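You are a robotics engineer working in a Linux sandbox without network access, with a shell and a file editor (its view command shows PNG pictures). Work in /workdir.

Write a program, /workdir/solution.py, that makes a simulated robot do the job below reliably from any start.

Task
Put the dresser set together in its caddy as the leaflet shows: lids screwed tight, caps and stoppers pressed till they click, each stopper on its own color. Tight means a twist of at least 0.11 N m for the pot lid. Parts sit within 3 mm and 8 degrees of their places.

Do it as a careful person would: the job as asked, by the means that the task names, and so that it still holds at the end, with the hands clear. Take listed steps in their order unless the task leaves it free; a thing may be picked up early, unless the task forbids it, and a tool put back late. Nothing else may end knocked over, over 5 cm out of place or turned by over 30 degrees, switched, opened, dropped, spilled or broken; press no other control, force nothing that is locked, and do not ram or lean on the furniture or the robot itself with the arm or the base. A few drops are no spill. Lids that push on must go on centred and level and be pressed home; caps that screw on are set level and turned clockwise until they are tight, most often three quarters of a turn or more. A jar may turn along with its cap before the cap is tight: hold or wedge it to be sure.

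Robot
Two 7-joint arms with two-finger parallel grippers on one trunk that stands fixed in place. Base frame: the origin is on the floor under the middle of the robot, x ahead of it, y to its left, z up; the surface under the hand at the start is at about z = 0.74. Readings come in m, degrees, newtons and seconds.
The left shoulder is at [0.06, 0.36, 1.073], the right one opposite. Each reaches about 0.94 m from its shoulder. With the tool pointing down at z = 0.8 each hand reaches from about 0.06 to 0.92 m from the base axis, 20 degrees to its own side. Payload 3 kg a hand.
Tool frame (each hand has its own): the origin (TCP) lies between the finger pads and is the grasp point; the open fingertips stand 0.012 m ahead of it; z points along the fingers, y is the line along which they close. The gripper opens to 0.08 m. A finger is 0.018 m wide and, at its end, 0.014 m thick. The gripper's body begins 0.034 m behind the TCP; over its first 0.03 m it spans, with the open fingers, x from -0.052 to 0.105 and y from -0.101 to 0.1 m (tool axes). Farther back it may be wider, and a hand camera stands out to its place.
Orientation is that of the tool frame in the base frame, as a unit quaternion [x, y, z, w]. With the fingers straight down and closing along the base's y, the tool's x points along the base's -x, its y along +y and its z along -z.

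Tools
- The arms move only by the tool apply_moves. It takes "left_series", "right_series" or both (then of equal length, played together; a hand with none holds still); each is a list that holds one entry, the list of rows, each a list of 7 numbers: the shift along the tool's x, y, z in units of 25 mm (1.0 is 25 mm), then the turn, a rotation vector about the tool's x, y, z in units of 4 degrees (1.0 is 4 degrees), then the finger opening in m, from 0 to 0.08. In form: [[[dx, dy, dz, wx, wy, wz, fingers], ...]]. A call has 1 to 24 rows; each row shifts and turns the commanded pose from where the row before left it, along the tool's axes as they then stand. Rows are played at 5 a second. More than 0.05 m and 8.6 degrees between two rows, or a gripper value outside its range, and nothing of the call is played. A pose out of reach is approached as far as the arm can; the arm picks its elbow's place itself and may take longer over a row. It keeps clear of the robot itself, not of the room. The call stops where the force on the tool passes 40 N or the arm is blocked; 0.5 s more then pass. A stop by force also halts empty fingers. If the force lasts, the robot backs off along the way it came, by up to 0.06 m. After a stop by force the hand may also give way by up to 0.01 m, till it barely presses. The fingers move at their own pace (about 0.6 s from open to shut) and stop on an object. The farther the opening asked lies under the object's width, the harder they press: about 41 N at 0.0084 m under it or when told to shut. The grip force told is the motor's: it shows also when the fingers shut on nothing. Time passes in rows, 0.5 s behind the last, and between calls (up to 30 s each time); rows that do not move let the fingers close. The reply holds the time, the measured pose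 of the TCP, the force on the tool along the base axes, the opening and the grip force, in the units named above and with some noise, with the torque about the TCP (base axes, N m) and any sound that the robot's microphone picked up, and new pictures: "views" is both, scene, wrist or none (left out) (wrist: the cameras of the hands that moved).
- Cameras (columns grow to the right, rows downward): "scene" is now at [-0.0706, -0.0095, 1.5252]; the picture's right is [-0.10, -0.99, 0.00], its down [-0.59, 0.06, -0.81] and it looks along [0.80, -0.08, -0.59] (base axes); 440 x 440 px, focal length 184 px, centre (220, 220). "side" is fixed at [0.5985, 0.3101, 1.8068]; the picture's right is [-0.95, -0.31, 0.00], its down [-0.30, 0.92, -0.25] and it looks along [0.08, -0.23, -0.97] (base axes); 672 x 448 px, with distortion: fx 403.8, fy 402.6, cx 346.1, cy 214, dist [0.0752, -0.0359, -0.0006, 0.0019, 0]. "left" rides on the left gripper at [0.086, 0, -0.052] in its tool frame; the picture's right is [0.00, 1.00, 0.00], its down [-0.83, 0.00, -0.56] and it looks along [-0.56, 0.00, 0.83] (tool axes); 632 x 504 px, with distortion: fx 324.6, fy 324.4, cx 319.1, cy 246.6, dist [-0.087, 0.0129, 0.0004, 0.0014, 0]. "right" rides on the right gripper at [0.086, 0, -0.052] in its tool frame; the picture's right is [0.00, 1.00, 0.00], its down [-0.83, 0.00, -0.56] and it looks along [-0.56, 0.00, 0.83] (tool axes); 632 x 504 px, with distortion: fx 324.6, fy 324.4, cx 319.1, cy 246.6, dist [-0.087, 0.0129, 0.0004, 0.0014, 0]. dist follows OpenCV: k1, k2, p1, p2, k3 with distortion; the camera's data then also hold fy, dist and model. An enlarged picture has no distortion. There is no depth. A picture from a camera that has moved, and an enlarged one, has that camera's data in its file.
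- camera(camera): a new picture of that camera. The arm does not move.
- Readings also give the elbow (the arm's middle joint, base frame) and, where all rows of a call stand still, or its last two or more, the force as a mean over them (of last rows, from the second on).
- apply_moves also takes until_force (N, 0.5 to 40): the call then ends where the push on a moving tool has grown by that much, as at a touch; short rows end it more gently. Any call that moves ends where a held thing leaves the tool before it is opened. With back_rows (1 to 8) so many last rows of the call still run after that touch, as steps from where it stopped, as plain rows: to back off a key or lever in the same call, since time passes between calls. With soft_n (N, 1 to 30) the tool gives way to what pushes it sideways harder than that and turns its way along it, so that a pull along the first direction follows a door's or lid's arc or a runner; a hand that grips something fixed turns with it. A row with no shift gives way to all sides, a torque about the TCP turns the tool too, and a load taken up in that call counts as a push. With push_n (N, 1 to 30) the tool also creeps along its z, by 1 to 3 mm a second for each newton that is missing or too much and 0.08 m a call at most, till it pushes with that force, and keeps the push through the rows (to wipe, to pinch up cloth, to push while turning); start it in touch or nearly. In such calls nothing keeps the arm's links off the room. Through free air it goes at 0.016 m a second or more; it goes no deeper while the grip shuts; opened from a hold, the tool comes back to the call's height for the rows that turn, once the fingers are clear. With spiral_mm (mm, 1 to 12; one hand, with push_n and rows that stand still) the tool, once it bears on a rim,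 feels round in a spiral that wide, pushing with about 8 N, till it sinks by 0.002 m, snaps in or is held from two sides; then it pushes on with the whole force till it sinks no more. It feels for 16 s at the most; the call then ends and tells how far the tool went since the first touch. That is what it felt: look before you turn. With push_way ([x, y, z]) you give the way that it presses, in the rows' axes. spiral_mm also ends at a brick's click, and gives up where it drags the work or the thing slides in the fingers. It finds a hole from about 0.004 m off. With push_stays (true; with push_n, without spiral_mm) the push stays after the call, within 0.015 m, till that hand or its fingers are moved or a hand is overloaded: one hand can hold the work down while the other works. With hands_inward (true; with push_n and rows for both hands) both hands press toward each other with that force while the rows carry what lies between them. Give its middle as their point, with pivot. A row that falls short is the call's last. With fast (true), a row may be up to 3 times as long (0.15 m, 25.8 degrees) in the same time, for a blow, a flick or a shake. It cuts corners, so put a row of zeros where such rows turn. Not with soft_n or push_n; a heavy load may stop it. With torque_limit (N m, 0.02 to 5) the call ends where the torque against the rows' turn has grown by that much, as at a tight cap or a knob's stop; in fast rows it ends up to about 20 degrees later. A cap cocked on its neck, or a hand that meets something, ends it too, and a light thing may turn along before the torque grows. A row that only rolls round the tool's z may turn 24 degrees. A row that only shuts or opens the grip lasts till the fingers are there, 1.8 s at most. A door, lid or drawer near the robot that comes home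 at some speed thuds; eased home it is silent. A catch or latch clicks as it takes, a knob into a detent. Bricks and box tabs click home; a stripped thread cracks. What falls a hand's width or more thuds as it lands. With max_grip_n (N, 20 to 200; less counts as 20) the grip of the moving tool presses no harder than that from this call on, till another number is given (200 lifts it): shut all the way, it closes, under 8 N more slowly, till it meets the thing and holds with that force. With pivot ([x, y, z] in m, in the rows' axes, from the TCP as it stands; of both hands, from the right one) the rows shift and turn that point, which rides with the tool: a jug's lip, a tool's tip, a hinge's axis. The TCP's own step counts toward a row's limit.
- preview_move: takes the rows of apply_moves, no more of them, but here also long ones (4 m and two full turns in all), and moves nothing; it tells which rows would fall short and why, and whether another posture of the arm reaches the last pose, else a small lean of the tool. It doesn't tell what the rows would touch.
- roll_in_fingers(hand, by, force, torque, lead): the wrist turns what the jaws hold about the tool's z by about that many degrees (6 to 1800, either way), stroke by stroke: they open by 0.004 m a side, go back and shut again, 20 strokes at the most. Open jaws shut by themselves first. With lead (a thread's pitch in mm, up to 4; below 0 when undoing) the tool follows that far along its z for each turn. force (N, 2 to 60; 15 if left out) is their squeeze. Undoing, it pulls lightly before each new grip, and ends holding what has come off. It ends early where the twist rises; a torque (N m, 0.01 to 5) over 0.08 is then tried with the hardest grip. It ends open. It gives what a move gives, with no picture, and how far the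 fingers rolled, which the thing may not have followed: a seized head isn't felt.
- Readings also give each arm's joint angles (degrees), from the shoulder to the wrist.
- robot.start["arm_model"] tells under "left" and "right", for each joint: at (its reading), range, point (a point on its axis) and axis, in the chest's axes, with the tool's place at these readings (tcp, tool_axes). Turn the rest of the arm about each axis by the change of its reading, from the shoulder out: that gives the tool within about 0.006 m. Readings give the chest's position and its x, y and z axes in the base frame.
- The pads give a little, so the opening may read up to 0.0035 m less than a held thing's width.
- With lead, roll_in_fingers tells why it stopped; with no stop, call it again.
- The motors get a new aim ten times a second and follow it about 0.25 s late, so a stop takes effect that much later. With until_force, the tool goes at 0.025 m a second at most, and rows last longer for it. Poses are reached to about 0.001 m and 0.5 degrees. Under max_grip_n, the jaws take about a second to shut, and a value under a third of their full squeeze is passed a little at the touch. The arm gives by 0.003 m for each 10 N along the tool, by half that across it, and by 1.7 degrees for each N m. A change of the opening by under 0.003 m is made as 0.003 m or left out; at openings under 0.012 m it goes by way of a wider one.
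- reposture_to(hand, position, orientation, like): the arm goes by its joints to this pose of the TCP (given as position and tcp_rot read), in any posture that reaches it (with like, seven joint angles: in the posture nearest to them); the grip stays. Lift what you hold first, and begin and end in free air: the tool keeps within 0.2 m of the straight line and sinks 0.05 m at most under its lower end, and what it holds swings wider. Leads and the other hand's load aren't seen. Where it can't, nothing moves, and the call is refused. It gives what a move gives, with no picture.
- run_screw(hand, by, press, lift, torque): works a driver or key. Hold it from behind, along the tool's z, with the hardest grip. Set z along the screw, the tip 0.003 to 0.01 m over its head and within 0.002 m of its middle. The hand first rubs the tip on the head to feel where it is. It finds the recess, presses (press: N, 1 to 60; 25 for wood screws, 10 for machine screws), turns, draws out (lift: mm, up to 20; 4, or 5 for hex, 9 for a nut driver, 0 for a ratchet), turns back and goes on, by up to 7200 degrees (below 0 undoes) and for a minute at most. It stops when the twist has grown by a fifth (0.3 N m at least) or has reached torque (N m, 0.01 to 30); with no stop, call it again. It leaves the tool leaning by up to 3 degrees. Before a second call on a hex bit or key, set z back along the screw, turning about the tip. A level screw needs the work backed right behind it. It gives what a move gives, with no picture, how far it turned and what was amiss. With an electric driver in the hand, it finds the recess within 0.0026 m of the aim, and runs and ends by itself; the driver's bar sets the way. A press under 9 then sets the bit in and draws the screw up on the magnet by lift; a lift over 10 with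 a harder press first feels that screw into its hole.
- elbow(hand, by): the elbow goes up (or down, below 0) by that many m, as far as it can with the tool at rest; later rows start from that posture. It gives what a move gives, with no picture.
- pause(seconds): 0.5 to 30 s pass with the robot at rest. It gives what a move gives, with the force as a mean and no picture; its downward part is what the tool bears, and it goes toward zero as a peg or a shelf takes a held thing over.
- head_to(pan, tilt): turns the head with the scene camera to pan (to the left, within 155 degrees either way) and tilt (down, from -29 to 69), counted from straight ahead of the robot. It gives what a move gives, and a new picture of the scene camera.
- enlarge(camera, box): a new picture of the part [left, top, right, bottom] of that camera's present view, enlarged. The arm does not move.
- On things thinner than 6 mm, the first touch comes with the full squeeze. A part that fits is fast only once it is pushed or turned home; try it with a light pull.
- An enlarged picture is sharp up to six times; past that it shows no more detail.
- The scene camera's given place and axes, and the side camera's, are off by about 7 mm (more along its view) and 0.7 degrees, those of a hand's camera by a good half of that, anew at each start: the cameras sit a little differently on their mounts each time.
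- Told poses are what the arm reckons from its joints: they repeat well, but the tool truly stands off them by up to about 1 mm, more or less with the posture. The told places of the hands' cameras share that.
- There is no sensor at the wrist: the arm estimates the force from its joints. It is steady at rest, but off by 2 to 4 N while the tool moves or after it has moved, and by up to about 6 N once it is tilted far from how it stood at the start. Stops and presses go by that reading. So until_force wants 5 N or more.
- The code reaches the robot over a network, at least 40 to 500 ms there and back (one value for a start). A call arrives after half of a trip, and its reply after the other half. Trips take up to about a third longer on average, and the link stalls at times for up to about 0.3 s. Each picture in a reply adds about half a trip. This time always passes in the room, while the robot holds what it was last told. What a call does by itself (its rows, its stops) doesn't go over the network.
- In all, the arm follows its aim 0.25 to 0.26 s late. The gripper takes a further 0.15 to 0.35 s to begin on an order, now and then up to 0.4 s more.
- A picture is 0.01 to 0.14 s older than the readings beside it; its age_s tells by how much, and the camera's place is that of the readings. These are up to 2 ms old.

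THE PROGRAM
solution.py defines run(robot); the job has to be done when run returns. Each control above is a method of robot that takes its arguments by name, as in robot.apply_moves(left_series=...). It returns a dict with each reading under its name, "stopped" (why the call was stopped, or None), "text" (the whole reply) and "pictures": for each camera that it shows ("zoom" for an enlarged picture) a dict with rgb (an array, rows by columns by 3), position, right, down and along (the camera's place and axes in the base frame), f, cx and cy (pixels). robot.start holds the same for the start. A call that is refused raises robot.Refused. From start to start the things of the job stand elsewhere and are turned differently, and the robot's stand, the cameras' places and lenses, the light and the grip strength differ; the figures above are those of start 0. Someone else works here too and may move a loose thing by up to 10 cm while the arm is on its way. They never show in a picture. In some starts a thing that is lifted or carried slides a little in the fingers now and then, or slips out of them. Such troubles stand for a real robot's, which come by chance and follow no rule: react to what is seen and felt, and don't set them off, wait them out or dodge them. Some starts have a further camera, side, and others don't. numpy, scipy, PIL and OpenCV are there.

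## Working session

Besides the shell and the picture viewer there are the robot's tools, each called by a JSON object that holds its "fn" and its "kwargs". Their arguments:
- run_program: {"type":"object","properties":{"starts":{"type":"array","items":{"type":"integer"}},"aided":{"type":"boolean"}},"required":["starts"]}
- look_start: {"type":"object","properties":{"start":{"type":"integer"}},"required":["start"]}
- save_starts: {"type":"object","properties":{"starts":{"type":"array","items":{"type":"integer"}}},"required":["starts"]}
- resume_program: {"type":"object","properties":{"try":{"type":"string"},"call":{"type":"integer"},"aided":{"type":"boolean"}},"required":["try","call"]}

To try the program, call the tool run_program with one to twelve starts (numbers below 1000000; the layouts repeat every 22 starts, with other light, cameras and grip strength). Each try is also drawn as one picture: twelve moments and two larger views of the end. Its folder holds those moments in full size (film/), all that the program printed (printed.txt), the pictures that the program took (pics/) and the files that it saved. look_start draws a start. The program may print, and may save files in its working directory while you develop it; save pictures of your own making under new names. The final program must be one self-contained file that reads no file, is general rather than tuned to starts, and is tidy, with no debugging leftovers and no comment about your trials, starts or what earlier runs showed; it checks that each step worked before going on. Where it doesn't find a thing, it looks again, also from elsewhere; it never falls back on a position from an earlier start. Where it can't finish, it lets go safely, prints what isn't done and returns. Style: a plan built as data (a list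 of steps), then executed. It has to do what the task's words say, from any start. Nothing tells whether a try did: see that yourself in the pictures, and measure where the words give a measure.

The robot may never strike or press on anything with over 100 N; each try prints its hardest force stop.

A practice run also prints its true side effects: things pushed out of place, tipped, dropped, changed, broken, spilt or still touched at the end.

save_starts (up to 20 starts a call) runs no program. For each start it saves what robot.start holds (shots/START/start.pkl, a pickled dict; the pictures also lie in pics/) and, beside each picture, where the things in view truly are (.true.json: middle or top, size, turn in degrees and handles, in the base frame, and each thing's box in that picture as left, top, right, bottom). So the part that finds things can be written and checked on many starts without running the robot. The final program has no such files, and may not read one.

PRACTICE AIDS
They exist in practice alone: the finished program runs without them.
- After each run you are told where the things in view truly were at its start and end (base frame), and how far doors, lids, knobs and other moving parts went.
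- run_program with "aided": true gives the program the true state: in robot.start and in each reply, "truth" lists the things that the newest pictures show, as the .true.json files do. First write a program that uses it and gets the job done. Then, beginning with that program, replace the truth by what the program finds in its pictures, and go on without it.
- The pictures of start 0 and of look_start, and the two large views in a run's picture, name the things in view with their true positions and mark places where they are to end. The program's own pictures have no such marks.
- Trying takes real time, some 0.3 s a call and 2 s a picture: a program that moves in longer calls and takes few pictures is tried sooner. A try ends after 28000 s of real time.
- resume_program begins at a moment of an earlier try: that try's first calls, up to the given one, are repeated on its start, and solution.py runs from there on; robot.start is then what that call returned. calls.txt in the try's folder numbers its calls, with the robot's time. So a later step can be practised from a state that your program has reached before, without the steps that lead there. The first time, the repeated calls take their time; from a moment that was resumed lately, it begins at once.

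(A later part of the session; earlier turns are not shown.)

{"fn": "run_program", "kwargs": {"starts": [89,90,91,92,93,94,95,96,97,98,99,100]}}

```text
start 89: the program ran to its end; ended at 1601 s after 513 calls; force stops 0; side effects: ds stick1 on the floor; picture: runs/039_start89/film.png
truly, at the start (base frame, m): dresser caddy middle [0.814, -0.038, 0.764], turned -91.0 degrees; scent bottle middle [0.765, 0.32, 0.775], turned -106.0 degrees; scent bottle middle [0.763, 0.418, 0.775], turned -83.0 degrees; scent bottle middle [0.795, 0.21, 0.775], turned -127.0 degrees; cream pot middle [0.609, 0.201, 0.76], turned -123.0 degrees; open lipstick middle [0.738, -0.272, 0.773], turned -109.0 degrees; cream pot middle [0.58, 0.28, 0.76], turned -97.0 degrees; open lipstick middle [0.724, -0.314, 0.773], turned -109.0 degrees; bottle stopper middle [0.644, -0.363, 0.765], turned -109.0 degrees; bottle stopper middle [0.676, -0.268, 0.765], turned -109.0 degrees; bottle stopper middle [0.66, -0.315, 0.765], turned -109.0 degrees; pot lid middle [0.818, -0.235, 0.748], turned -103.0 degrees; lipstick cap middle [0.71, -0.355, 0.763], turned -109.0 degrees; pot lid middle [0.833, -0.31, 0.748], turned -107.0 degrees; lipstick cap middle [0.696, -0.397, 0.763], turned -109.0 degrees; stopper board middle [0.689, -0.325, 0.748], turned -109.0 degrees
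truly, at the end (base frame, m): dresser caddy middle [0.814, -0.038, 0.764], turned -91.0 degrees; scent bottle middle [0.848, 0.046, 0.783], turned 179.0 degrees; scent bottle middle [0.847, -0.038, 0.783], turned -113.0 degrees; scent bottle middle [0.845, -0.123, 0.783], turned -91.0 degrees; cream pot middle [0.776, -0.129, 0.768], turned -91.0 degrees; open lipstick middle [0.779, -0.015, 0.777], turned 1.0 degrees; cream pot middle [0.779, 0.055, 0.768], turned 89.0 degrees; open lipstick middle [0.827, -0.001, 0.01], turned -79.0 degrees; bottle stopper middle [0.848, 0.046, 0.828], turned -136.0 degrees; bottle stopper middle [0.847, -0.038, 0.828], turned -32.0 degrees; bottle stopper middle [0.845, -0.123, 0.828], turned -1.0 degrees; pot lid middle [0.776, -0.129, 0.787], turned 92.0 degrees; lipstick cap middle [0.711, -0.355, 0.763], turned -110.0 degrees; pot lid middle [0.779, 0.055, 0.787], turned 116.0 degrees; lipstick cap middle [0.696, -0.397, 0.763], turned -109.0 degrees; stopper board middle [0.689, -0.325, 0.748], turned -109.0 degrees
Stopped: the right lipstick is nowhere to be seen
Not done: set the right lipstick
Not done: set the left cap
Not done: press the left cap
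Not done: set the right cap
Not done: press the right cap

start 90: the program ran to its end; ended at 813 s after 318 calls; force stops 0; side effects: none; picture: runs/039_start90/film.png
truly, at the start (base frame, m): dresser caddy middle [0.749, -0.019, 0.764], turned -99.0 degrees; scent bottle middle [0.864, 0.179, 0.775], turned -109.0 degrees; scent bottle middle [0.895, 0.34, 0.775], turned -70.0 degrees; scent bottle middle [0.792, 0.214, 0.775], turned -61.0 degrees; cream pot middle [0.724, 0.226, 0.76], turned -107.0 degrees; open lipstick middle [0.674, -0.248, 0.773], turned -81.0 degrees; cream pot middle [0.743, 0.36, 0.76], turned -75.0 degrees; open lipstick middle [0.681, -0.292, 0.773], turned -81.0 degrees; bottle stopper middle [0.633, -0.372, 0.765], turned -81.0 degrees; bottle stopper middle [0.617, -0.274, 0.765], turned -81.0 degrees; bottle stopper middle [0.625, -0.323, 0.765], turned -81.0 degrees; pot lid middle [0.811, -0.275, 0.748], turned -87.0 degrees; lipstick cap middle [0.688, -0.335, 0.763], turned -81.0 degrees; pot lid middle [0.79, -0.373, 0.748], turned -124.0 degrees; lipstick cap middle [0.695, -0.379, 0.763], turned -81.0 degrees; stopper board middle [0.655, -0.318, 0.748], turned -81.0 degrees
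truly, at the end (base frame, m): dresser caddy middle [0.749, -0.018, 0.764], turned -99.0 degrees; scent bottle middle [0.796, 0.061, 0.783], turned -100.0 degrees; scent bottle middle [0.782, -0.023, 0.783], turned -109.0 degrees; scent bottle middle [0.768, -0.107, 0.783], turned -99.0 degrees; cream pot middle [0.699, -0.103, 0.768], turned -99.0 degrees; open lipstick middle [0.718, 0.009, 0.777], turned -114.0 degrees; cream pot middle [0.729, 0.079, 0.768], turned -101.0 degrees; open lipstick middle [0.71, -0.034, 0.777], turned -85.0 degrees; bottle stopper middle [0.796, 0.061, 0.828], turned 7.0 degrees; bottle stopper middle [0.782, -0.023, 0.828], turned 5.0 degrees; bottle stopper middle [0.768, -0.107, 0.828], turned -71.0 degrees; pot lid middle [0.729, 0.079, 0.787], turned 113.0 degrees; lipstick cap middle [0.718, 0.009, 0.795], turned -25.0 degrees; pot lid middle [0.699, -0.103, 0.787], turned 77.0 degrees; lipstick cap middle [0.71, -0.034, 0.795], turned -25.0 degrees; stopper board middle [0.655, -0.318, 0.748], turned -81.0 degrees

start 91: the program ran to its end; ended at 856 s after 337 calls; force stops 0; side effects: none; picture: runs/039_start91/film.png
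truly, at the start (base frame, m): dresser caddy middle [0.807, -0.029, 0.764], turned -85.0 degrees; scent bottle middle [0.836, 0.256, 0.775], turned -58.0 degrees; scent bottle middle [0.763, 0.419, 0.775], turned -93.0 degrees; scent bottle middle [0.744, 0.226, 0.775], turned -97.0 degrees; cream pot middle [0.631, 0.159, 0.76], turned -94.0 degrees; open lipstick middle [0.726, -0.258, 0.773], turned -97.0 degrees; cream pot middle [0.668, 0.299, 0.76], turned -99.0 degrees; open lipstick middle [0.72, -0.301, 0.773], turned -97.0 degrees; bottle stopper middle [0.651, -0.365, 0.765], turned -97.0 degrees; bottle stopper middle [0.664, -0.266, 0.765], turned -97.0 degrees; bottle stopper middle [0.658, -0.315, 0.765], turned -97.0 degrees; pot lid middle [0.838, -0.273, 0.748], turned -113.0 degrees; lipstick cap middle [0.715, -0.345, 0.763], turned -97.0 degrees; pot lid middle [0.917, -0.236, 0.748], turned -88.0 degrees; lipstick cap middle [0.709, -0.388, 0.763], turned -97.0 degrees; stopper board middle [0.688, -0.319, 0.748], turned -97.0 degrees
truly, at the end (base frame, m): dresser caddy middle [0.805, -0.031, 0.764], turned -88.0 degrees; scent bottle middle [0.835, 0.055, 0.783], turned -88.0 degrees; scent bottle middle [0.838, -0.029, 0.783], turned 150.0 degrees; scent bottle middle [0.841, -0.115, 0.783], turned -88.0 degrees; cream pot middle [0.764, 0.059, 0.768], turned -88.0 degrees; open lipstick middle [0.768, -0.011, 0.777], turned 4.0 degrees; cream pot middle [0.773, -0.125, 0.768], turned -176.0 degrees; open lipstick middle [0.77, -0.054, 0.777], turned 167.0 degrees; bottle stopper middle [0.835, 0.055, 0.828], turned 19.0 degrees; bottle stopper middle [0.838, -0.029, 0.828], turned -28.0 degrees; bottle stopper middle [0.841, -0.115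, 0.828], turned 32.0 degrees; pot lid middle [0.773, -0.125, 0.787], turned 86.0 degrees; lipstick cap middle [0.768, -0.011, 0.795], turned -56.0 degrees; pot lid middle [0.764, 0.059, 0.787], turned 78.0 degrees; lipstick cap middle [0.77, -0.054, 0.795], turned -72.0 degrees; stopper board middle [0.687, -0.319, 0.748], turned -98.0 degrees

start 92: the program ran to its end; ended at 843 s after 330 calls; force stops 0; side effects: none; picture: runs/039_start92/film.png
truly, at the start (base frame, m): dresser caddy middle [0.732, -0.019, 0.764], turned -110.0 degrees; scent bottle middle [0.78, 0.278, 0.775], turned -82.0 degrees; scent bottle middle [0.936, 0.28, 0.775], turned -92.0 degrees; scent bottle middle [0.914, 0.165, 0.775], turned -128.0 degrees; cream pot middle [0.696, 0.179, 0.76], turned -109.0 degrees; open lipstick middle [0.653, -0.265, 0.773], turned -72.0 degrees; cream pot middle [0.604, 0.305, 0.76], turned -68.0 degrees; open lipstick middle [0.667, -0.307, 0.773], turned -72.0 degrees; bottle stopper middle [0.633, -0.394, 0.765], turned -72.0 degrees; bottle stopper middle [0.601, -0.3, 0.765], turned -72.0 degrees; bottle stopper middle [0.617, -0.347, 0.765], turned -72.0 degrees; pot lid middle [0.893, -0.242, 0.748], turned -72.0 degrees; lipstick cap middle [0.681, -0.349, 0.763], turned -72.0 degrees; pot lid middle [0.813, -0.25, 0.748], turned -77.0 degrees; lipstick cap middle [0.695, -0.391, 0.763], turned -72.0 degrees
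truly, at the end (base frame, m): dresser caddy middle [0.731, -0.02, 0.764], turned -112.0 degrees; scent bottle middle [0.793, 0.046, 0.783], turned -22.0 degrees; scent bottle middle [0.761, -0.032, 0.783], turned -69.0 degrees; scent bottle middle [0.729, -0.11, 0.783], turned -113.0 degrees; cream pot middle [0.662, -0.091, 0.768], turned 158.0 degrees; open lipstick middle [0.706, 0.014, 0.777], turned -53.0 degrees; cream pot middle [0.732, 0.079, 0.768], turned -22.0 degrees; open lipstick middle [0.689, -0.027, 0.777], turned -52.0 degrees; bottle stopper middle [0.793, 0.046, 0.828], turned 39.0 degrees; bottle stopper middle [0.761, -0.032, 0.828], turned -53.0 degrees; bottle stopper middle [0.729, -0.11, 0.828], turned -52.0 degrees; pot lid middle [0.732, 0.079, 0.787], turned 102.0 degrees; lipstick cap middle [0.706, 0.014, 0.795], turned -22.0 degrees; pot lid middle [0.662, -0.091, 0.787], turned 126.0 degrees; lipstick cap middle [0.689, -0.027, 0.795], turned -38.0 degrees; stopper board middle [0.645, -0.338, 0.748], turned -72.0 degrees

start 93: the program ran to its end; ended at 901 s after 317 calls; force stops 0; side effects: none; picture: runs/039_start93/film.png
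truly, at the start (base frame, m): dresser caddy middle [0.775, 0.019, 0.764], turned -79.0 degrees; scent bottle middle [0.805, 0.328, 0.775], turned -53.0 degrees; scent bottle middle [0.902, 0.369, 0.775], turned -74.0 degrees; scent bottle middle [0.807, 0.211, 0.775], turned -98.0 degrees; cream pot middle [0.64, 0.23, 0.76], turned -92.0 degrees; open lipstick middle [0.698, -0.229, 0.773], turned -98.0 degrees; cream pot middle [0.571, 0.323, 0.76], turned -92.0 degrees; open lipstick middle [0.691, -0.272, 0.773], turned -98.0 degrees; bottle stopper middle [0.622, -0.335, 0.765], turned -98.0 degrees; bottle stopper middle [0.636, -0.236, 0.765], turned -98.0 degrees; bottle stopper middle [0.629, -0.286, 0.765], turned -98.0 degrees; pot lid middle [0.799, -0.216, 0.748], turned -60.0 degrees; lipstick cap middle [0.685, -0.316, 0.763], turned -98.0 degrees; pot lid middle [0.85, -0.315, 0.748], turned -97.0 degrees; lipstick cap middle [0.679, -0.359, 0.763], turned -98.0 degrees; stopper board middle [0.658, -0.29, 0.748], turned -98.0 degrees
truly, at the end (base frame, m): dresser caddy middle [0.775, 0.019, 0.764], turned -79.0 degrees; scent bottle middle [0.792, 0.108, 0.783], turned -79.0 degrees; scent bottle middle [0.809, 0.025, 0.783], turned -78.0 degrees; scent bottle middle [0.824, -0.058, 0.783], turned -79.0 degrees; cream pot middle [0.722, 0.102, 0.768], turned -78.0 degrees; open lipstick middle [0.736, 0.033, 0.777], turned -33.0 degrees; cream pot middle [0.758, -0.079, 0.768], turned 100.0 degrees; open lipstick middle [0.745, -0.01, 0.777], turned -66.0 degrees; bottle stopper middle [0.792, 0.108, 0.828], turned 12.0 degrees; bottle stopper middle [0.809, 0.025, 0.828], turned -33.0 degrees; bottle stopper middle [0.824, -0.058, 0.828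], turned 41.0 degrees; pot lid middle [0.758, -0.079, 0.787], turned 131.0 degrees; lipstick cap middle [0.736, 0.033, 0.795], turned -19.0 degrees; pot lid middle [0.722, 0.102, 0.787], turned 110.0 degrees; lipstick cap middle [0.745, -0.01, 0.795], turned -33.0 degrees; stopper board middle [0.658, -0.29, 0.748], turned -98.0 degrees

start 94: the program ran to its end; ended at 830 s after 321 calls; force stops 0; side effects: none; picture: runs/039_start94/film.png
truly, at the start (base frame, m): dresser caddy middle [0.737, -0.034, 0.764], turned -65.0 degrees; scent bottle middle [0.755, 0.232, 0.775], turned -111.0 degrees; scent bottle middle [0.758, 0.297, 0.775], turned -94.0 degrees; scent bottle middle [0.837, 0.19, 0.775], turned -127.0 degrees; cream pot middle [0.583, 0.182, 0.76], turned -104.0 degrees; open lipstick middle [0.642, -0.267, 0.773], turned -66.0 degrees; cream pot middle [0.666, 0.375, 0.76], turned -76.0 degrees; open lipstick middle [0.659, -0.307, 0.773], turned -66.0 degrees; bottle stopper middle [0.633, -0.397, 0.765], turned -66.0 degrees; bottle stopper middle [0.593, -0.305, 0.765], turned -66.0 degrees; bottle stopper middle [0.613, -0.351, 0.765], turned -66.0 degrees; pot lid middle [0.869, -0.259, 0.748], turned -113.0 degrees; lipstick cap middle [0.677, -0.347, 0.763], turned -66.0 degrees; pot lid middle [0.812, -0.351, 0.748], turned -101.0 degrees; lipstick cap middle [0.695, -0.388, 0.763], turned -66.0 degrees; stopper board middle [0.641, -0.339, 0.748], turned -66.0 degrees
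truly, at the end (base frame, m): dresser caddy middle [0.738, -0.035, 0.764], turned -66.0 degrees; scent bottle middle [0.733, 0.056, 0.783], turned -156.0 degrees; scent bottle middle [0.768, -0.02, 0.783], turned 155.0 degrees; scent bottle middle [0.803, -0.099, 0.783], turned -66.0 degrees; cream pot middle [0.743, -0.133, 0.768], turned -154.0 degrees; open lipstick middle [0.696, -0.03, 0.777], turned -80.0 degrees; cream pot middle [0.667, 0.034, 0.768], turned -156.0 degrees; open lipstick middle [0.714, -0.069, 0.777], turned -51.0 degrees; bottle stopper middle [0.733, 0.056, 0.828], turned -5.0 degrees; bottle stopper middle [0.768, -0.02, 0.828], turned -6.0 degrees; bottle stopper middle [0.803, -0.099, 0.828], turned -7.0 degrees; pot lid middle [0.667, 0.034, 0.787], turned 49.0 degrees; lipstick cap middle [0.696, -0.03, 0.795], turned -6.0 degrees; pot lid middle [0.743, -0.133, 0.787], turned 103.0 degrees; lipstick cap middle [0.714, -0.069, 0.795], turned 69.0 degrees; stopper board middle [0.641, -0.339, 0.748], turned -66.0 degrees

start 95: the program ran to its end; ended at 834 s after 312 calls; force stops 0; side effects: none; picture: runs/039_start95/film.png
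truly, at the start (base frame, m): dresser caddy middle [0.742, -0.017, 0.764], turned -74.0 degrees; scent bottle middle [0.755, 0.302, 0.775], turned -118.0 degrees; scent bottle middle [0.753, 0.38, 0.775], turned -100.0 degrees; scent bottle middle [0.782, 0.215, 0.775], turned -75.0 degrees; cream pot middle [0.666, 0.185, 0.76], turned -115.0 degrees; open lipstick middle [0.686, -0.229, 0.773], turned -74.0 degrees; cream pot middle [0.657, 0.267, 0.76], turned -127.0 degrees; open lipstick middle [0.698, -0.272, 0.773], turned -74.0 degrees; bottle stopper middle [0.66, -0.357, 0.765], turned -74.0 degrees; bottle stopper middle [0.633, -0.261, 0.765], turned -74.0 degrees; bottle stopper middle [0.647, -0.309, 0.765], turned -74.0 degrees; pot lid middle [0.933, -0.249, 0.748], turned -62.0 degrees; lipstick cap middle [0.71, -0.314, 0.763], turned -74.0 degrees; pot lid middle [0.817, -0.303, 0.748], turned -56.0 degrees; lipstick cap middle [0.722, -0.356, 0.763], turned -74.0 degrees; stopper board middle [0.675, -0.301, 0.748], turned -74.0 degrees
truly, at the end (base frame, m): dresser caddy middle [0.742, -0.017, 0.764], turned -74.0 degrees; scent bottle middle [0.751, 0.073, 0.783], turned -74.0 degrees; scent bottle middle [0.773, -0.007, 0.783], turned -174.0 degrees; scent bottle middle [0.796, -0.09, 0.783], turned -75.0 degrees; cream pot middle [0.682, 0.061, 0.768], turned -162.0 degrees; open lipstick middle [0.702, -0.007, 0.777], turned -87.0 degrees; cream pot middle [0.732, -0.116, 0.768], turned -162.0 degrees; open lipstick middle [0.713, -0.048, 0.777], turned -59.0 degrees; bottle stopper middle [0.751, 0.073, 0.828], turned -117.0 degrees; bottle stopper middle [0.773, -0.007, 0.828], turned 2.0 degrees; bottle stopper middle [0.796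, -0.09, 0.828], turned -15.0 degrees; pot lid middle [0.682, 0.061, 0.787], turned 91.0 degrees; lipstick cap middle [0.702, -0.007, 0.795], turned -31.0 degrees; pot lid middle [0.732, -0.116, 0.787], turned 141.0 degrees; lipstick cap middle [0.713, -0.048, 0.795], turned 1.0 degrees; stopper board middle [0.675, -0.301, 0.748], turned -74.0 degrees

start 96: the program ran to its end; ended at 910 s after 325 calls; force stops 0; side effects: none; picture: runs/039_start96/film.png
truly, at the start (base frame, m): dresser caddy middle [0.777, 0.008, 0.764], turned -95.0 degrees; scent bottle middle [0.899, 0.275, 0.775], turned -109.0 degrees; scent bottle middle [0.756, 0.341, 0.775], turned -106.0 degrees; scent bottle middle [0.749, 0.241, 0.775], turned -67.0 degrees; cream pot middle [0.614, 0.15, 0.76], turned -71.0 degrees; open lipstick middle [0.72, -0.248, 0.773], turned -116.0 degrees; cream pot middle [0.623, 0.35, 0.76], turned -56.0 degrees; open lipstick middle [0.701, -0.287, 0.773], turned -116.0 degrees; bottle stopper middle [0.616, -0.326, 0.765], turned -116.0 degrees; bottle stopper middle [0.66, -0.236, 0.765], turned -116.0 degrees; bottle stopper middle [0.638, -0.281, 0.765], turned -116.0 degrees; pot lid middle [0.799, -0.244, 0.748], turned -122.0 degrees; lipstick cap middle [0.682, -0.327, 0.763], turned -116.0 degrees; pot lid middle [0.842, -0.362, 0.748], turned -84.0 degrees; lipstick cap middle [0.663, -0.366, 0.763], turned -116.0 degrees; stopper board middle [0.665, -0.294, 0.748], turned -116.0 degrees
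truly, at the end (base frame, m): dresser caddy middle [0.778, 0.008, 0.764], turned -95.0 degrees; scent bottle middle [0.82, 0.09, 0.783], turned -95.0 degrees; scent bottle middle [0.811, 0.004, 0.783], turned 173.0 degrees; scent bottle middle [0.804, -0.079, 0.783], turned -95.0 degrees; cream pot middle [0.751, 0.103, 0.768], turned -95.0 degrees; open lipstick middle [0.745, 0.033, 0.777], turned 39.0 degrees; cream pot middle [0.734, -0.08, 0.768], turned 85.0 degrees; open lipstick middle [0.741, -0.01, 0.777], turned 130.0 degrees; bottle stopper middle [0.82, 0.09, 0.828], turned -82.0 degrees; bottle stopper middle [0.811, 0.004, 0.828], turned -50.0 degrees; bottle stopper middle [0.804, -0.079, 0.828], turned -52.0 degrees; pot lid middle [0.751, 0.103, 0.787], turned 53.0 degrees; lipstick cap middle [0.745, 0.033, 0.795], turned -36.0 degrees; pot lid middle [0.734, -0.08, 0.787], turned 122.0 degrees; lipstick cap middle [0.741, -0.01, 0.795], turned -21.0 degrees; stopper board middle [0.665, -0.294, 0.748], turned -116.0 degrees

start 97: the program ran to its end; ended at 823 s after 336 calls; force stops 0; side effects: none; picture: runs/039_start97/film.png
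truly, at the start (base frame, m): dresser caddy middle [0.78, -0.025, 0.764], turned -72.0 degrees; scent bottle middle [0.837, 0.174, 0.775], turned -114.0 degrees; scent bottle middle [0.885, 0.296, 0.775], turned -61.0 degrees; scent bottle middle [0.913, 0.217, 0.775], turned -55.0 degrees; cream pot middle [0.71, 0.231, 0.76], turned -87.0 degrees; open lipstick middle [0.702, -0.267, 0.773], turned -107.0 degrees; cream pot middle [0.64, 0.226, 0.76], turned -90.0 degrees; open lipstick middle [0.689, -0.31, 0.773], turned -107.0 degrees; bottle stopper middle [0.61, -0.361, 0.765], turned -107.0 degrees; bottle stopper middle [0.64, -0.265, 0.765], turned -107.0 degrees; bottle stopper middle [0.625, -0.313, 0.765], turned -107.0 degrees; pot lid middle [0.802, -0.244, 0.748], turned -106.0 degrees; lipstick cap middle [0.676, -0.352, 0.763], turned -107.0 degrees; pot lid middle [0.79, -0.381, 0.748], turned -117.0 degrees; lipstick cap middle [0.663, -0.394, 0.763], turned -107.0 degrees; stopper board middle [0.654, -0.322, 0.748], turned -107.0 degrees
truly, at the end (base frame, m): dresser caddy middle [0.787, -0.026, 0.764], turned -76.0 degrees; scent bottle middle [0.799, 0.064, 0.783], turned -76.0 degrees; scent bottle middle [0.82, -0.019, 0.783], turned -92.0 degrees; scent bottle middle [0.839, -0.101, 0.783], turned 104.0 degrees; cream pot middle [0.774, -0.125, 0.768], turned -167.0 degrees; open lipstick middle [0.747, -0.013, 0.777], turned -90.0 degrees; cream pot middle [0.73, 0.054, 0.768], turned -77.0 degrees; open lipstick middle [0.758, -0.056, 0.777], turned -153.0 degrees; bottle stopper middle [0.799, 0.064, 0.828], turned -2.0 degrees; bottle stopper middle [0.82, -0.019, 0.828], turned -47.0 degrees; bottle stopper middle [0.839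, -0.101, 0.828], turned 44.0 degrees; pot lid middle [0.73, 0.054, 0.787], turned 89.0 degrees; lipstick cap middle [0.747, -0.013, 0.795], turned 29.0 degrees; pot lid middle [0.774, -0.125, 0.787], turned 76.0 degrees; lipstick cap middle [0.758, -0.056, 0.795], turned -47.0 degrees; stopper board middle [0.654, -0.322, 0.748], turned -107.0 degrees

start 98: the program ran to its end; ended at 1077 s after 368 calls; force stops 0; side effects: none; picture: runs/039_start98/film.png
truly, at the start (base frame, m): dresser caddy middle [0.757, -0.006, 0.764], turned -108.0 degrees; scent bottle middle [0.817, 0.302, 0.775], turned -66.0 degrees; scent bottle middle [0.761, 0.418, 0.775], turned -85.0 degrees; scent bottle middle [0.745, 0.214, 0.775], turned -100.0 degrees; cream pot middle [0.656, 0.202, 0.76], turned -75.0 degrees; open lipstick middle [0.682, -0.239, 0.773], turned -59.0 degrees; cream pot middle [0.603, 0.304, 0.76], turned -101.0 degrees; open lipstick middle [0.705, -0.276, 0.773], turned -59.0 degrees; bottle stopper middle [0.69, -0.369, 0.765], turned -59.0 degrees; bottle stopper middle [0.639, -0.283, 0.765], turned -59.0 degrees; bottle stopper middle [0.664, -0.326, 0.765], turned -59.0 degrees; pot lid middle [0.862, -0.204, 0.748], turned -75.0 degrees; lipstick cap middle [0.727, -0.314, 0.763], turned -59.0 degrees; pot lid middle [0.871, -0.333, 0.748], turned -128.0 degrees; lipstick cap middle [0.75, -0.352, 0.763], turned -59.0 degrees; stopper board middle [0.69, -0.311, 0.748], turned -59.0 degrees
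truly, at the end (base frame, m): dresser caddy middle [0.758, -0.006, 0.764], turned -108.0 degrees; scent bottle middle [0.815, 0.065, 0.783], turned -108.0 degrees; scent bottle middle [0.789, -0.016, 0.783], turned -73.0 degrees; scent bottle middle [0.764, -0.096, 0.783], turned -108.0 degrees; cream pot middle [0.751, 0.093, 0.768], turned -108.0 degrees; open lipstick middle [0.731, 0.026, 0.777], turned -33.0 degrees; cream pot middle [0.695, -0.082, 0.768], turned 73.0 degrees; open lipstick middle [0.717, -0.015, 0.777], turned -61.0 degrees; bottle stopper middle [0.815, 0.065, 0.828], turned 42.0 degrees; bottle stopper middle [0.789, -0.016, 0.828], turned 12.0 degrees; bottle stopper middle [0.764, -0.096, 0.828], turned -47.0 degrees; pot lid middle [0.695, -0.082, 0.787], turned 176.0 degrees; lipstick cap middle [0.731, 0.026, 0.795], turned -34.0 degrees; pot lid middle [0.751, 0.093, 0.787], turned 96.0 degrees; lipstick cap middle [0.717, -0.015, 0.795], turned -90.0 degrees; stopper board middle [0.69, -0.311, 0.748], turned -59.0 degrees

start 99: the program ran to its end; ended at 989 s after 364 calls; force stops 0; side effects: none; picture: runs/039_start99/film.png
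truly, at the start (base frame, m): dresser caddy middle [0.773, -0.048, 0.764], turned -84.0 degrees; scent bottle middle [0.782, 0.296, 0.775], turned -59.0 degrees; scent bottle middle [0.745, 0.402, 0.775], turned -79.0 degrees; scent bottle middle [0.888, 0.233, 0.775], turned -88.0 degrees; cream pot middle [0.71, 0.263, 0.76], turned -94.0 degrees; open lipstick middle [0.634, -0.178, 0.773], turned -90.0 degrees; cream pot middle [0.612, 0.225, 0.76], turned -99.0 degrees; open lipstick middle [0.634, -0.222, 0.773], turned -90.0 degrees; bottle stopper middle [0.575, -0.294, 0.765], turned -90.0 degrees; bottle stopper middle [0.574, -0.194, 0.765], turned -90.0 degrees; bottle stopper middle [0.574, -0.244, 0.765], turned -90.0 degrees; pot lid middle [0.816, -0.267, 0.748], turned -110.0 degrees; lipstick cap middle [0.634, -0.266, 0.763], turned -90.0 degrees; pot lid middle [0.752, -0.355, 0.748], turned -74.0 degrees; lipstick cap middle [0.635, -0.31, 0.763], turned -90.0 degrees; stopper board middle [0.604, -0.244, 0.748], turned -90.0 degrees
truly, at the end (base frame, m): dresser caddy middle [0.773, -0.049, 0.764], turned -85.0 degrees; scent bottle middle [0.798, 0.038, 0.783], turned -85.0 degrees; scent bottle middle [0.807, -0.045, 0.783], turned -179.0 degrees; scent bottle middle [0.814, -0.13, 0.783], turned -85.0 degrees; cream pot middle [0.746, -0.144, 0.768], turned -84.0 degrees; open lipstick middle [0.736, -0.03, 0.777], turned -112.0 degrees; cream pot middle [0.729, 0.039, 0.768], turned -85.0 degrees; open lipstick middle [0.74, -0.074, 0.777], turned -71.0 degrees; bottle stopper middle [0.798, 0.038, 0.828], turned -10.0 degrees; bottle stopper middle [0.807, -0.045, 0.828], turned 20.0 degrees; bottle stopper middle [0.814, -0.13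, 0.828], turned -25.0 degrees; pot lid middle [0.729, 0.039, 0.787], turned -9.0 degrees; lipstick cap middle [0.736, -0.03, 0.795], turned 4.0 degrees; pot lid middle [0.746, -0.144, 0.787], turned 127.0 degrees; lipstick cap middle [0.74, -0.074, 0.795], turned -40.0 degrees; stopper board middle [0.604, -0.244, 0.748], turned -90.0 degrees

start 100: the program ran to its end; ended at 798 s after 314 calls; force stops 0; side effects: none; picture: runs/039_start100/film.png
truly, at the start (base frame, m): dresser caddy middle [0.783, -0.038, 0.764], turned -80.0 degrees; scent bottle middle [0.764, 0.333, 0.775], turned -109.0 degrees; scent bottle middle [0.945, 0.323, 0.775], turned -108.0 degrees; scent bottle middle [0.925, 0.11, 0.775], turned -110.0 degrees; cream pot middle [0.771, 0.206, 0.76], turned -63.0 degrees; open lipstick middle [0.719, -0.257, 0.773], turned -93.0 degrees; cream pot middle [0.605, 0.272, 0.76], turned -80.0 degrees; open lipstick middle [0.717, -0.3, 0.773], turned -93.0 degrees; bottle stopper middle [0.653, -0.369, 0.765], turned -93.0 degrees; bottle stopper middle [0.659, -0.269, 0.765], turned -93.0 degrees; bottle stopper middle [0.656, -0.319, 0.765], turned -93.0 degrees; pot lid middle [0.889, -0.263, 0.748], turned -91.0 degrees; lipstick cap middle [0.714, -0.344, 0.763], turned -93.0 degrees; pot lid middle [0.829, -0.39, 0.748], turned -84.0 degrees; lipstick cap middle [0.712, -0.388, 0.763], turned -93.0 degrees; stopper board middle [0.686, -0.321, 0.748], turned -93.0 degrees
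truly, at the end (base frame, m): dresser caddy middle [0.783, -0.037, 0.764], turned -80.0 degrees; scent bottle middle [0.801, 0.053, 0.783], turned -170.0 degrees; scent bottle middle [0.816, -0.031, 0.783], turned -112.0 degrees; scent bottle middle [0.831, -0.115, 0.783], turned -79.0 degrees; cream pot middle [0.731, 0.047, 0.768], turned -79.0 degrees; open lipstick middle [0.744, -0.022, 0.777], turned -94.0 degrees; cream pot middle [0.764, -0.134, 0.768], turned -170.0 degrees; open lipstick middle [0.752, -0.065, 0.777], turned -65.0 degrees; bottle stopper middle [0.801, 0.053, 0.828], turned 56.0 degrees; bottle stopper middle [0.816, -0.031, 0.828], turned -170.0 degrees; bottle stopper middle [0.831, -0.115, 0.828], turned 10.0 degrees; pot lid middle [0.764, -0.134, 0.787], turned 84.0 degrees; lipstick cap middle [0.744, -0.022, 0.795], turned -49.0 degrees; pot lid middle [0.731, 0.047, 0.787], turned 138.0 degrees; lipstick cap middle [0.752, -0.065, 0.795], turned -65.0 degrees; stopper board middle [0.686, -0.321, 0.748], turned -93.0 degrees
```

```bash
cd /workdir; ls runs | tail -15; ls runs/039_start89; cat runs/039_start89/printed.txt; wc -l runs/039_start89/calls.txt; ls runs/039_start89/pics | head -100
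```

```text
038_start86
038_start87
038_start88
039_start100
039_start89
039_start90
039_start91
039_start92
039_start93
039_start94
039_start95
039_start96
039_start97
039_start98
039_start99
calls.txt
film
film.png
pics
printed.txt
solution.py
Stopped: the right lipstick is nowhere to be seen
Not done: set the right lipstick
Not done: set the left cap
Not done: press the left cap
Not done: set the right cap
Not done: press the right cap
513 runs/039_start89/calls.txt
000_left.json
000_left.png
000_right.json
000_right.png
000_scene.json
000_scene.png
000_side.json
000_side.png
002_right.json
002_right.png
003_right.json
003_right.png
005_right.json
005_right.png
006_right.json
006_right.png
008_right.json
008_right.png
009_right.json
009_right.png
011_right.json
011_right.png
015_left.json
015_left.png
016_left.json
016_left.png
018_left.json
018_left.png
019_left.json
019_left.png
021_left.json
021_left.png
025_right.json
025_right.png
028_left.json
028_left.png
031_right.json
031_right.png
034_left.json
034_left.png
037_right.json
037_right.png
040_left.json
040_left.png
042_left.json
042_left.png
049_left.json
049_left.png
051_left.json
051_left.png
056_left.json
056_left.png
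060_right.json
060_right.png
063_right.json
063_right.png
067_right.json
067_right.png
070_right.json
070_right.png
075_right.json
075_right.png
076_right.json
076_right.png
078_right.json
078_right.png
083_right.json
083_right.png
086_right.json
086_right.png
090_right.json
090_right.png
094_left.json
094_left.png
097_left.json
097_left.png
104_left.json
104_left.png
108_left.json
108_left.png
110_right.json
110_right.png
112_right.json
112_right.png
117_right.json
117_right.png
119_right.json
119_right.png
121_right.json
121_right.png
125_right.json
125_right.png
127_right.json
127_right.png
129_right.json
129_right.png
135_right.json
135_right.png
139_right.json
139_right.png
```

```bash
cd /workdir; cat runs/039_start89/calls.txt | cut -c1-220 | head -400
```

```text
1 2.5 s apply_moves
2 3.9 s apply_moves
3 6.4 s apply_moves
4 10.4 s apply_moves
5 14.3 s apply_moves
6 18.3 s apply_moves
7 21.2 s apply_moves
8 24.3 s apply_moves
9 30.2 s apply_moves
10 31.1 s apply_moves
11 34.9 s apply_moves
12 38.8 s apply_moves
13 43.5 s apply_moves
14 46.3 s apply_moves
15 50.3 s apply_moves
16 56.2 s apply_moves
17 57.0 s apply_moves
18 60.0 s apply_moves
19 66.1 s apply_moves
20 68.9 s apply_moves
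21 73.6 s apply_moves
22 76.6 s apply_moves
23 80.5 s apply_moves
24 83.5 s apply_moves
25 87.1 s apply_moves
26 90.3 s apply_moves
27 94.1 s apply_moves
28 97.0 s apply_moves
29 98.9 s apply_moves
30 99.7 s apply_moves
31 101.9 s apply_moves
32 103.4 s apply_moves
33 104.6 s apply_moves
34 110.1 s apply_moves
35 111.1 s apply_moves
36 113.0 s apply_moves
37 113.8 s apply_moves
38 117.3 s apply_moves
39 118.9 s apply_moves
40 120.3 s apply_moves
41 121.1 s apply_moves
42 126.8 s apply_moves
43 128.2 s apply_moves
44 133.1 s apply_moves
45 134.9 s apply_moves
46 135.7 s apply_moves
47 138.0 s apply_moves
48 139.4 s apply_moves
49 140.7 s apply_moves
50 144.3 s apply_moves
51 146.2 s apply_moves
52 147.0 s apply_moves
53 150.6 s apply_moves
54 152.1 s apply_moves
55 153.6 s apply_moves
56 154.4 s apply_moves
57 157.4 s apply_moves
58 159.7 s apply_moves
59 160.5 s apply_moves
60 162.1 s apply_moves
61 163.7 s apply_moves
62 165.1 s apply_moves
63 169.1 s apply_moves
64 170.8 s apply_moves
65 171.7 s apply_moves
66 174.3 s apply_moves
67 175.8 s apply_moves
68 177.3 s apply_moves
69 178.1 s apply_moves
70 183.8 s apply_moves
71 185.1 s apply_moves
72 189.4 s apply_moves
73 191.1 s apply_moves
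74 191.9 s apply_moves
75 193.8 s apply_moves
76 195.6 s apply_moves
77 251.6 s roll_in_fingers
78 266.6 s roll_in_fingers
79 267.4 s apply_moves
80 281.9 s roll_in_fingers
81 283.3 s apply_moves
82 284.1 s apply_moves
83 289.1 s apply_moves
84 293.0 s apply_moves
85 295.1 s apply_moves
86 296.0 s apply_moves
87 297.8 s apply_moves
88 299.2 s apply_moves
89 300.6 s apply_moves
90 302.6 s apply_moves
91 304.4 s apply_moves
92 305.2 s apply_moves
93 306.3 s apply_moves
94 307.2 s apply_moves
95 309.7 s apply_moves
96 311.4 s apply_moves
97 313.0 s apply_moves
98 313.8 s apply_moves
99 315.5 s apply_moves
100 317.2 s apply_moves
101 318.1 s apply_moves
102 320.0 s apply_moves
103 321.7 s apply_moves
104 378.3 s roll_in_fingers
105 392.5 s roll_in_fingers
106 393.3 s apply_moves
107 407.8 s roll_in_fingers
108 409.2 s apply_moves
109 410.0 s apply_moves
110 415.0 s apply_moves
111 418.7 s apply_moves
112 420.1 s apply_moves
113 420.9 s apply_moves
114 423.7 s apply_moves
115 425.4 s apply_moves
116 426.6 s apply_moves
117 429.0 s apply_moves
118 430.5 s apply_moves
119 431.4 s apply_moves
120 433.6 s apply_moves
121 435.2 s apply_moves
122 436.6 s apply_moves
123 440.1 s apply_moves
124 443.9 s apply_moves
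125 448.7 s apply_moves
126 450.3 s apply_moves
127 451.1 s apply_moves
128 453.8 s apply_moves
129 455.4 s apply_moves
130 456.6 s apply_moves
131 460.1 s apply_moves
132 461.2 s apply_moves
133 462.0 s apply_moves
134 465.3 s apply_moves
135 466.9 s apply_moves
136 468.3 s apply_moves
137 469.1 s apply_moves
138 475.6 s apply_moves
139 476.9 s apply_moves
140 480.1 s apply_moves
141 481.5 s apply_moves
142 482.3 s apply_moves
143 485.1 s apply_moves
144 486.7 s apply_moves
145 487.9 s apply_moves
146 491.2 s apply_moves
147 492.7 s apply_moves
148 493.6 s apply_moves
149 495.8 s apply_moves
150 497.1 s apply_moves
151 498.5 s apply_moves
152 501.7 s apply_moves
153 505.4 s apply_moves
154 510.9 s apply_moves
155 512.5 s apply_moves
156 514.0 s apply_moves
157 514.9 s apply_moves
158 517.6 s apply_moves
159 519.1 s apply_moves
160 520.3 s apply_moves
161 524.2 s apply_moves
162 526.1 s apply_moves
163 526.9 s apply_moves
164 528.1 s apply_moves
165 528.9 s apply_moves
166 532.2 s apply_moves
167 533.8 s apply_moves
168 535.2 s apply_moves
169 536.0 s apply_moves
170 542.0 s apply_moves
171 543.2 s apply_moves
172 547.5 s apply_moves
173 548.9 s apply_moves
174 549.7 s apply_moves
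175 552.3 s apply_moves
176 553.9 s apply_moves
177 555.2 s apply_moves
178 558.6 s apply_moves
179 560.5 s apply_moves
180 561.3 s apply_moves
181 562.4 s apply_moves
182 563.2 s apply_moves
183 566.6 s apply_moves
184 568.1 s apply_moves
185 569.5 s apply_moves
186 570.4 s apply_moves
187 576.2 s apply_moves
188 577.4 s apply_moves
189 578.4 s apply_moves
190 582.1 s apply_moves
191 583.9 s apply_moves
192 584.7 s apply_moves
193 586.8 s apply_moves
194 588.4 s apply_moves
195 589.7 s apply_moves
196 593.9 s apply_moves
197 595.7 s apply_moves
198 596.5 s apply_moves
199 599.2 s apply_moves
200 600.9 s apply_moves
201 602.3 s apply_moves
202 603.1 s apply_moves
203 605.0 s apply_moves
204 606.4 s apply_moves
205 607.2 s apply_moves
206 609.8 s apply_moves
207 612.0 s apply_moves
208 614.2 s apply_moves
209 616.5 s apply_moves
210 617.9 s apply_moves
211 618.7 s apply_moves
212 622.4 s apply_moves
213 624.4 s apply_moves
214 625.2 s apply_moves
215 627.3 s apply_moves
216 628.9 s apply_moves
217 630.2 s apply_moves
218 633.6 s apply_moves
219 635.3 s apply_moves
220 636.2 s apply_moves
221 637.3 s apply_moves
222 638.1 s apply_moves
223 639.3 s apply_moves
224 640.1 s apply_moves
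225 642.8 s apply_moves
226 644.8 s apply_moves
227 646.2 s apply_moves
228 647.0 s apply_moves
229 648.8 s apply_moves
230 650.3 s apply_moves
231 651.1 s apply_moves
232 654.0 s apply_moves
233 656.2 s apply_moves
234 658.5 s apply_moves
235 660.7 s apply_moves
236 662.3 s apply_moves
237 663.1 s apply_moves
238 667.0 s apply_moves
239 668.8 s apply_moves
240 669.7 s apply_moves
241 672.0 s apply_moves
242 673.4 s apply_moves
243 674.6 s apply_moves
244 678.1 s apply_moves
245 679.8 s apply_moves
246 680.7 s apply_moves
247 683.0 s apply_moves
248 684.5 s apply_moves
249 686.0 s apply_moves
250 688.2 s apply_moves
251 693.7 s apply_moves
252 695.5 s apply_moves
253 700.2 s apply_moves
254 702.0 s apply_moves
255 702.9 s apply_moves
256 705.1 s apply_moves
257 706.5 s apply_moves
258 707.7 s apply_moves
259 710.8 s apply_moves
260 712.8 s apply_moves
261 713.6 s apply_moves
262 714.9 s apply_moves
263 715.8 s apply_moves
264 718.8 s apply_moves
265 720.9 s apply_moves
266 722.4 s apply_moves
267 723.2 s apply_moves
268 725.2 s apply_moves
269 727.1 s apply_moves
270 727.9 s apply_moves
271 730.6 s apply_moves
272 732.9 s apply_moves
273 735.1 s apply_moves
274 737.3 s apply_moves
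275 738.8 s apply_moves
276 739.6 s apply_moves
277 745.8 s apply_moves
278 747.3 s apply_moves
279 748.3 s apply_moves
280 752.0 s apply_moves
281 753.6 s apply_moves
282 754.4 s apply_moves
283 757.3 s apply_moves
284 758.8 s apply_moves
285 760.0 s apply_moves
286 764.3 s apply_moves
287 766.1 s apply_moves
288 766.9 s apply_moves
289 768.0 s apply_moves
290 768.9 s apply_moves
291 770.0 s apply_moves
292 770.8 s apply_moves
293 774.1 s apply_moves
294 775.7 s apply_moves
295 777.1 s apply_moves
296 777.9 s apply_moves
297 782.4 s apply_moves
298 784.0 s apply_moves
299 784.9 s apply_moves
300 788.0 s apply_moves
301 789.4 s apply_moves
302 791.2 s apply_moves
303 792.9 s apply_moves
304 794.4 s apply_moves
305 796.3 s apply_moves
306 801.8 s apply_moves
307 805.2 s apply_moves
308 831.4 s apply_moves
309 834.4 s apply_moves
310 837.2 s apply_moves
311 840.1 s apply_moves
312 843.2 s apply_moves
313 846.1 s apply_moves
314 848.9 s apply_moves
315 851.8 s apply_moves
316 854.9 s apply_moves
317 858.1 s apply_moves
318 861.2 s apply_moves
319 864.3 s apply_moves
320 866.5 s apply_moves
321 868.6 s apply_moves
322 870.7 s apply_moves
323 875.3 s apply_moves
324 878.0 s apply_moves
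325 883.5 s apply_moves
326 884.3 s apply_moves
327 890.0 s apply_moves
328 893.0 s apply_moves
329 895.7 s apply_moves
330 901.2 s apply_moves
331 902.0 s apply_moves
332 905.5 s apply_moves
333 908.4 s apply_moves
334 913.9 s apply_moves
335 917.3 s apply_moves
336 921.6 s apply_moves
337 924.7 s apply_moves
338 927.5 s apply_moves
339 930.5 s apply_moves
340 933.4 s apply_moves
341 936.3 s apply_moves
342 939.1 s apply_moves
343 942.0 s apply_moves
344 945.1 s apply_moves
345 948.2 s apply_moves
346 951.3 s apply_moves
347 954.4 s apply_moves
348 956.4 s apply_moves
349 958.5 s apply_moves
350 960.6 s apply_moves
351 965.4 s apply_moves
352 968.5 s apply_moves
353 974.0 s apply_moves
354 974.8 s apply_moves
355 980.3 s apply_moves
356 983.4 s apply_moves
357 1006.4 s apply_moves
358 1011.9 s apply_moves
359 1012.7 s apply_moves
360 1016.2 s apply_moves
361 1018.7 s apply_moves
362 1020.8 s apply_moves
363 1026.3 s apply_moves
364 1029.6 s apply_moves
365 1033.9 s apply_moves
366 1036.8 s apply_moves
367 1039.8 s apply_moves
368 1042.7 s apply_moves
369 1045.7 s apply_moves
370 1048.7 s apply_moves
371 1051.5 s apply_moves
372 1054.5 s apply_moves
373 1057.5 s apply_moves
374 1060.6 s apply_moves
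375 1063.7 s apply_moves
376 1066.8 s apply_moves
377 1068.8 s apply_moves
378 1071.0 s apply_moves
379 1073.0 s apply_moves
380 1077.7 s apply_moves
381 1080.1 s apply_moves
382 1085.6 s apply_moves
383 1086.5 s apply_moves
384 1092.0 s apply_moves
385 1095.0 s apply_moves
386 1113.6 s apply_moves
387 1119.1 s apply_moves
388 1120.0 s apply_moves
389 1123.5 s apply_moves
390 1126.2 s apply_moves
391 1131.7 s apply_moves
392 1135.2 s apply_moves
393 1139.9 s apply_moves
394 1142.8 s apply_moves
395 1145.8 s apply_moves
396 1148.7 s apply_moves
397 1151.6 s apply_moves
398 1154.5 s apply_moves
399 1157.3 s apply_moves
400 1160.2 s apply_moves
```

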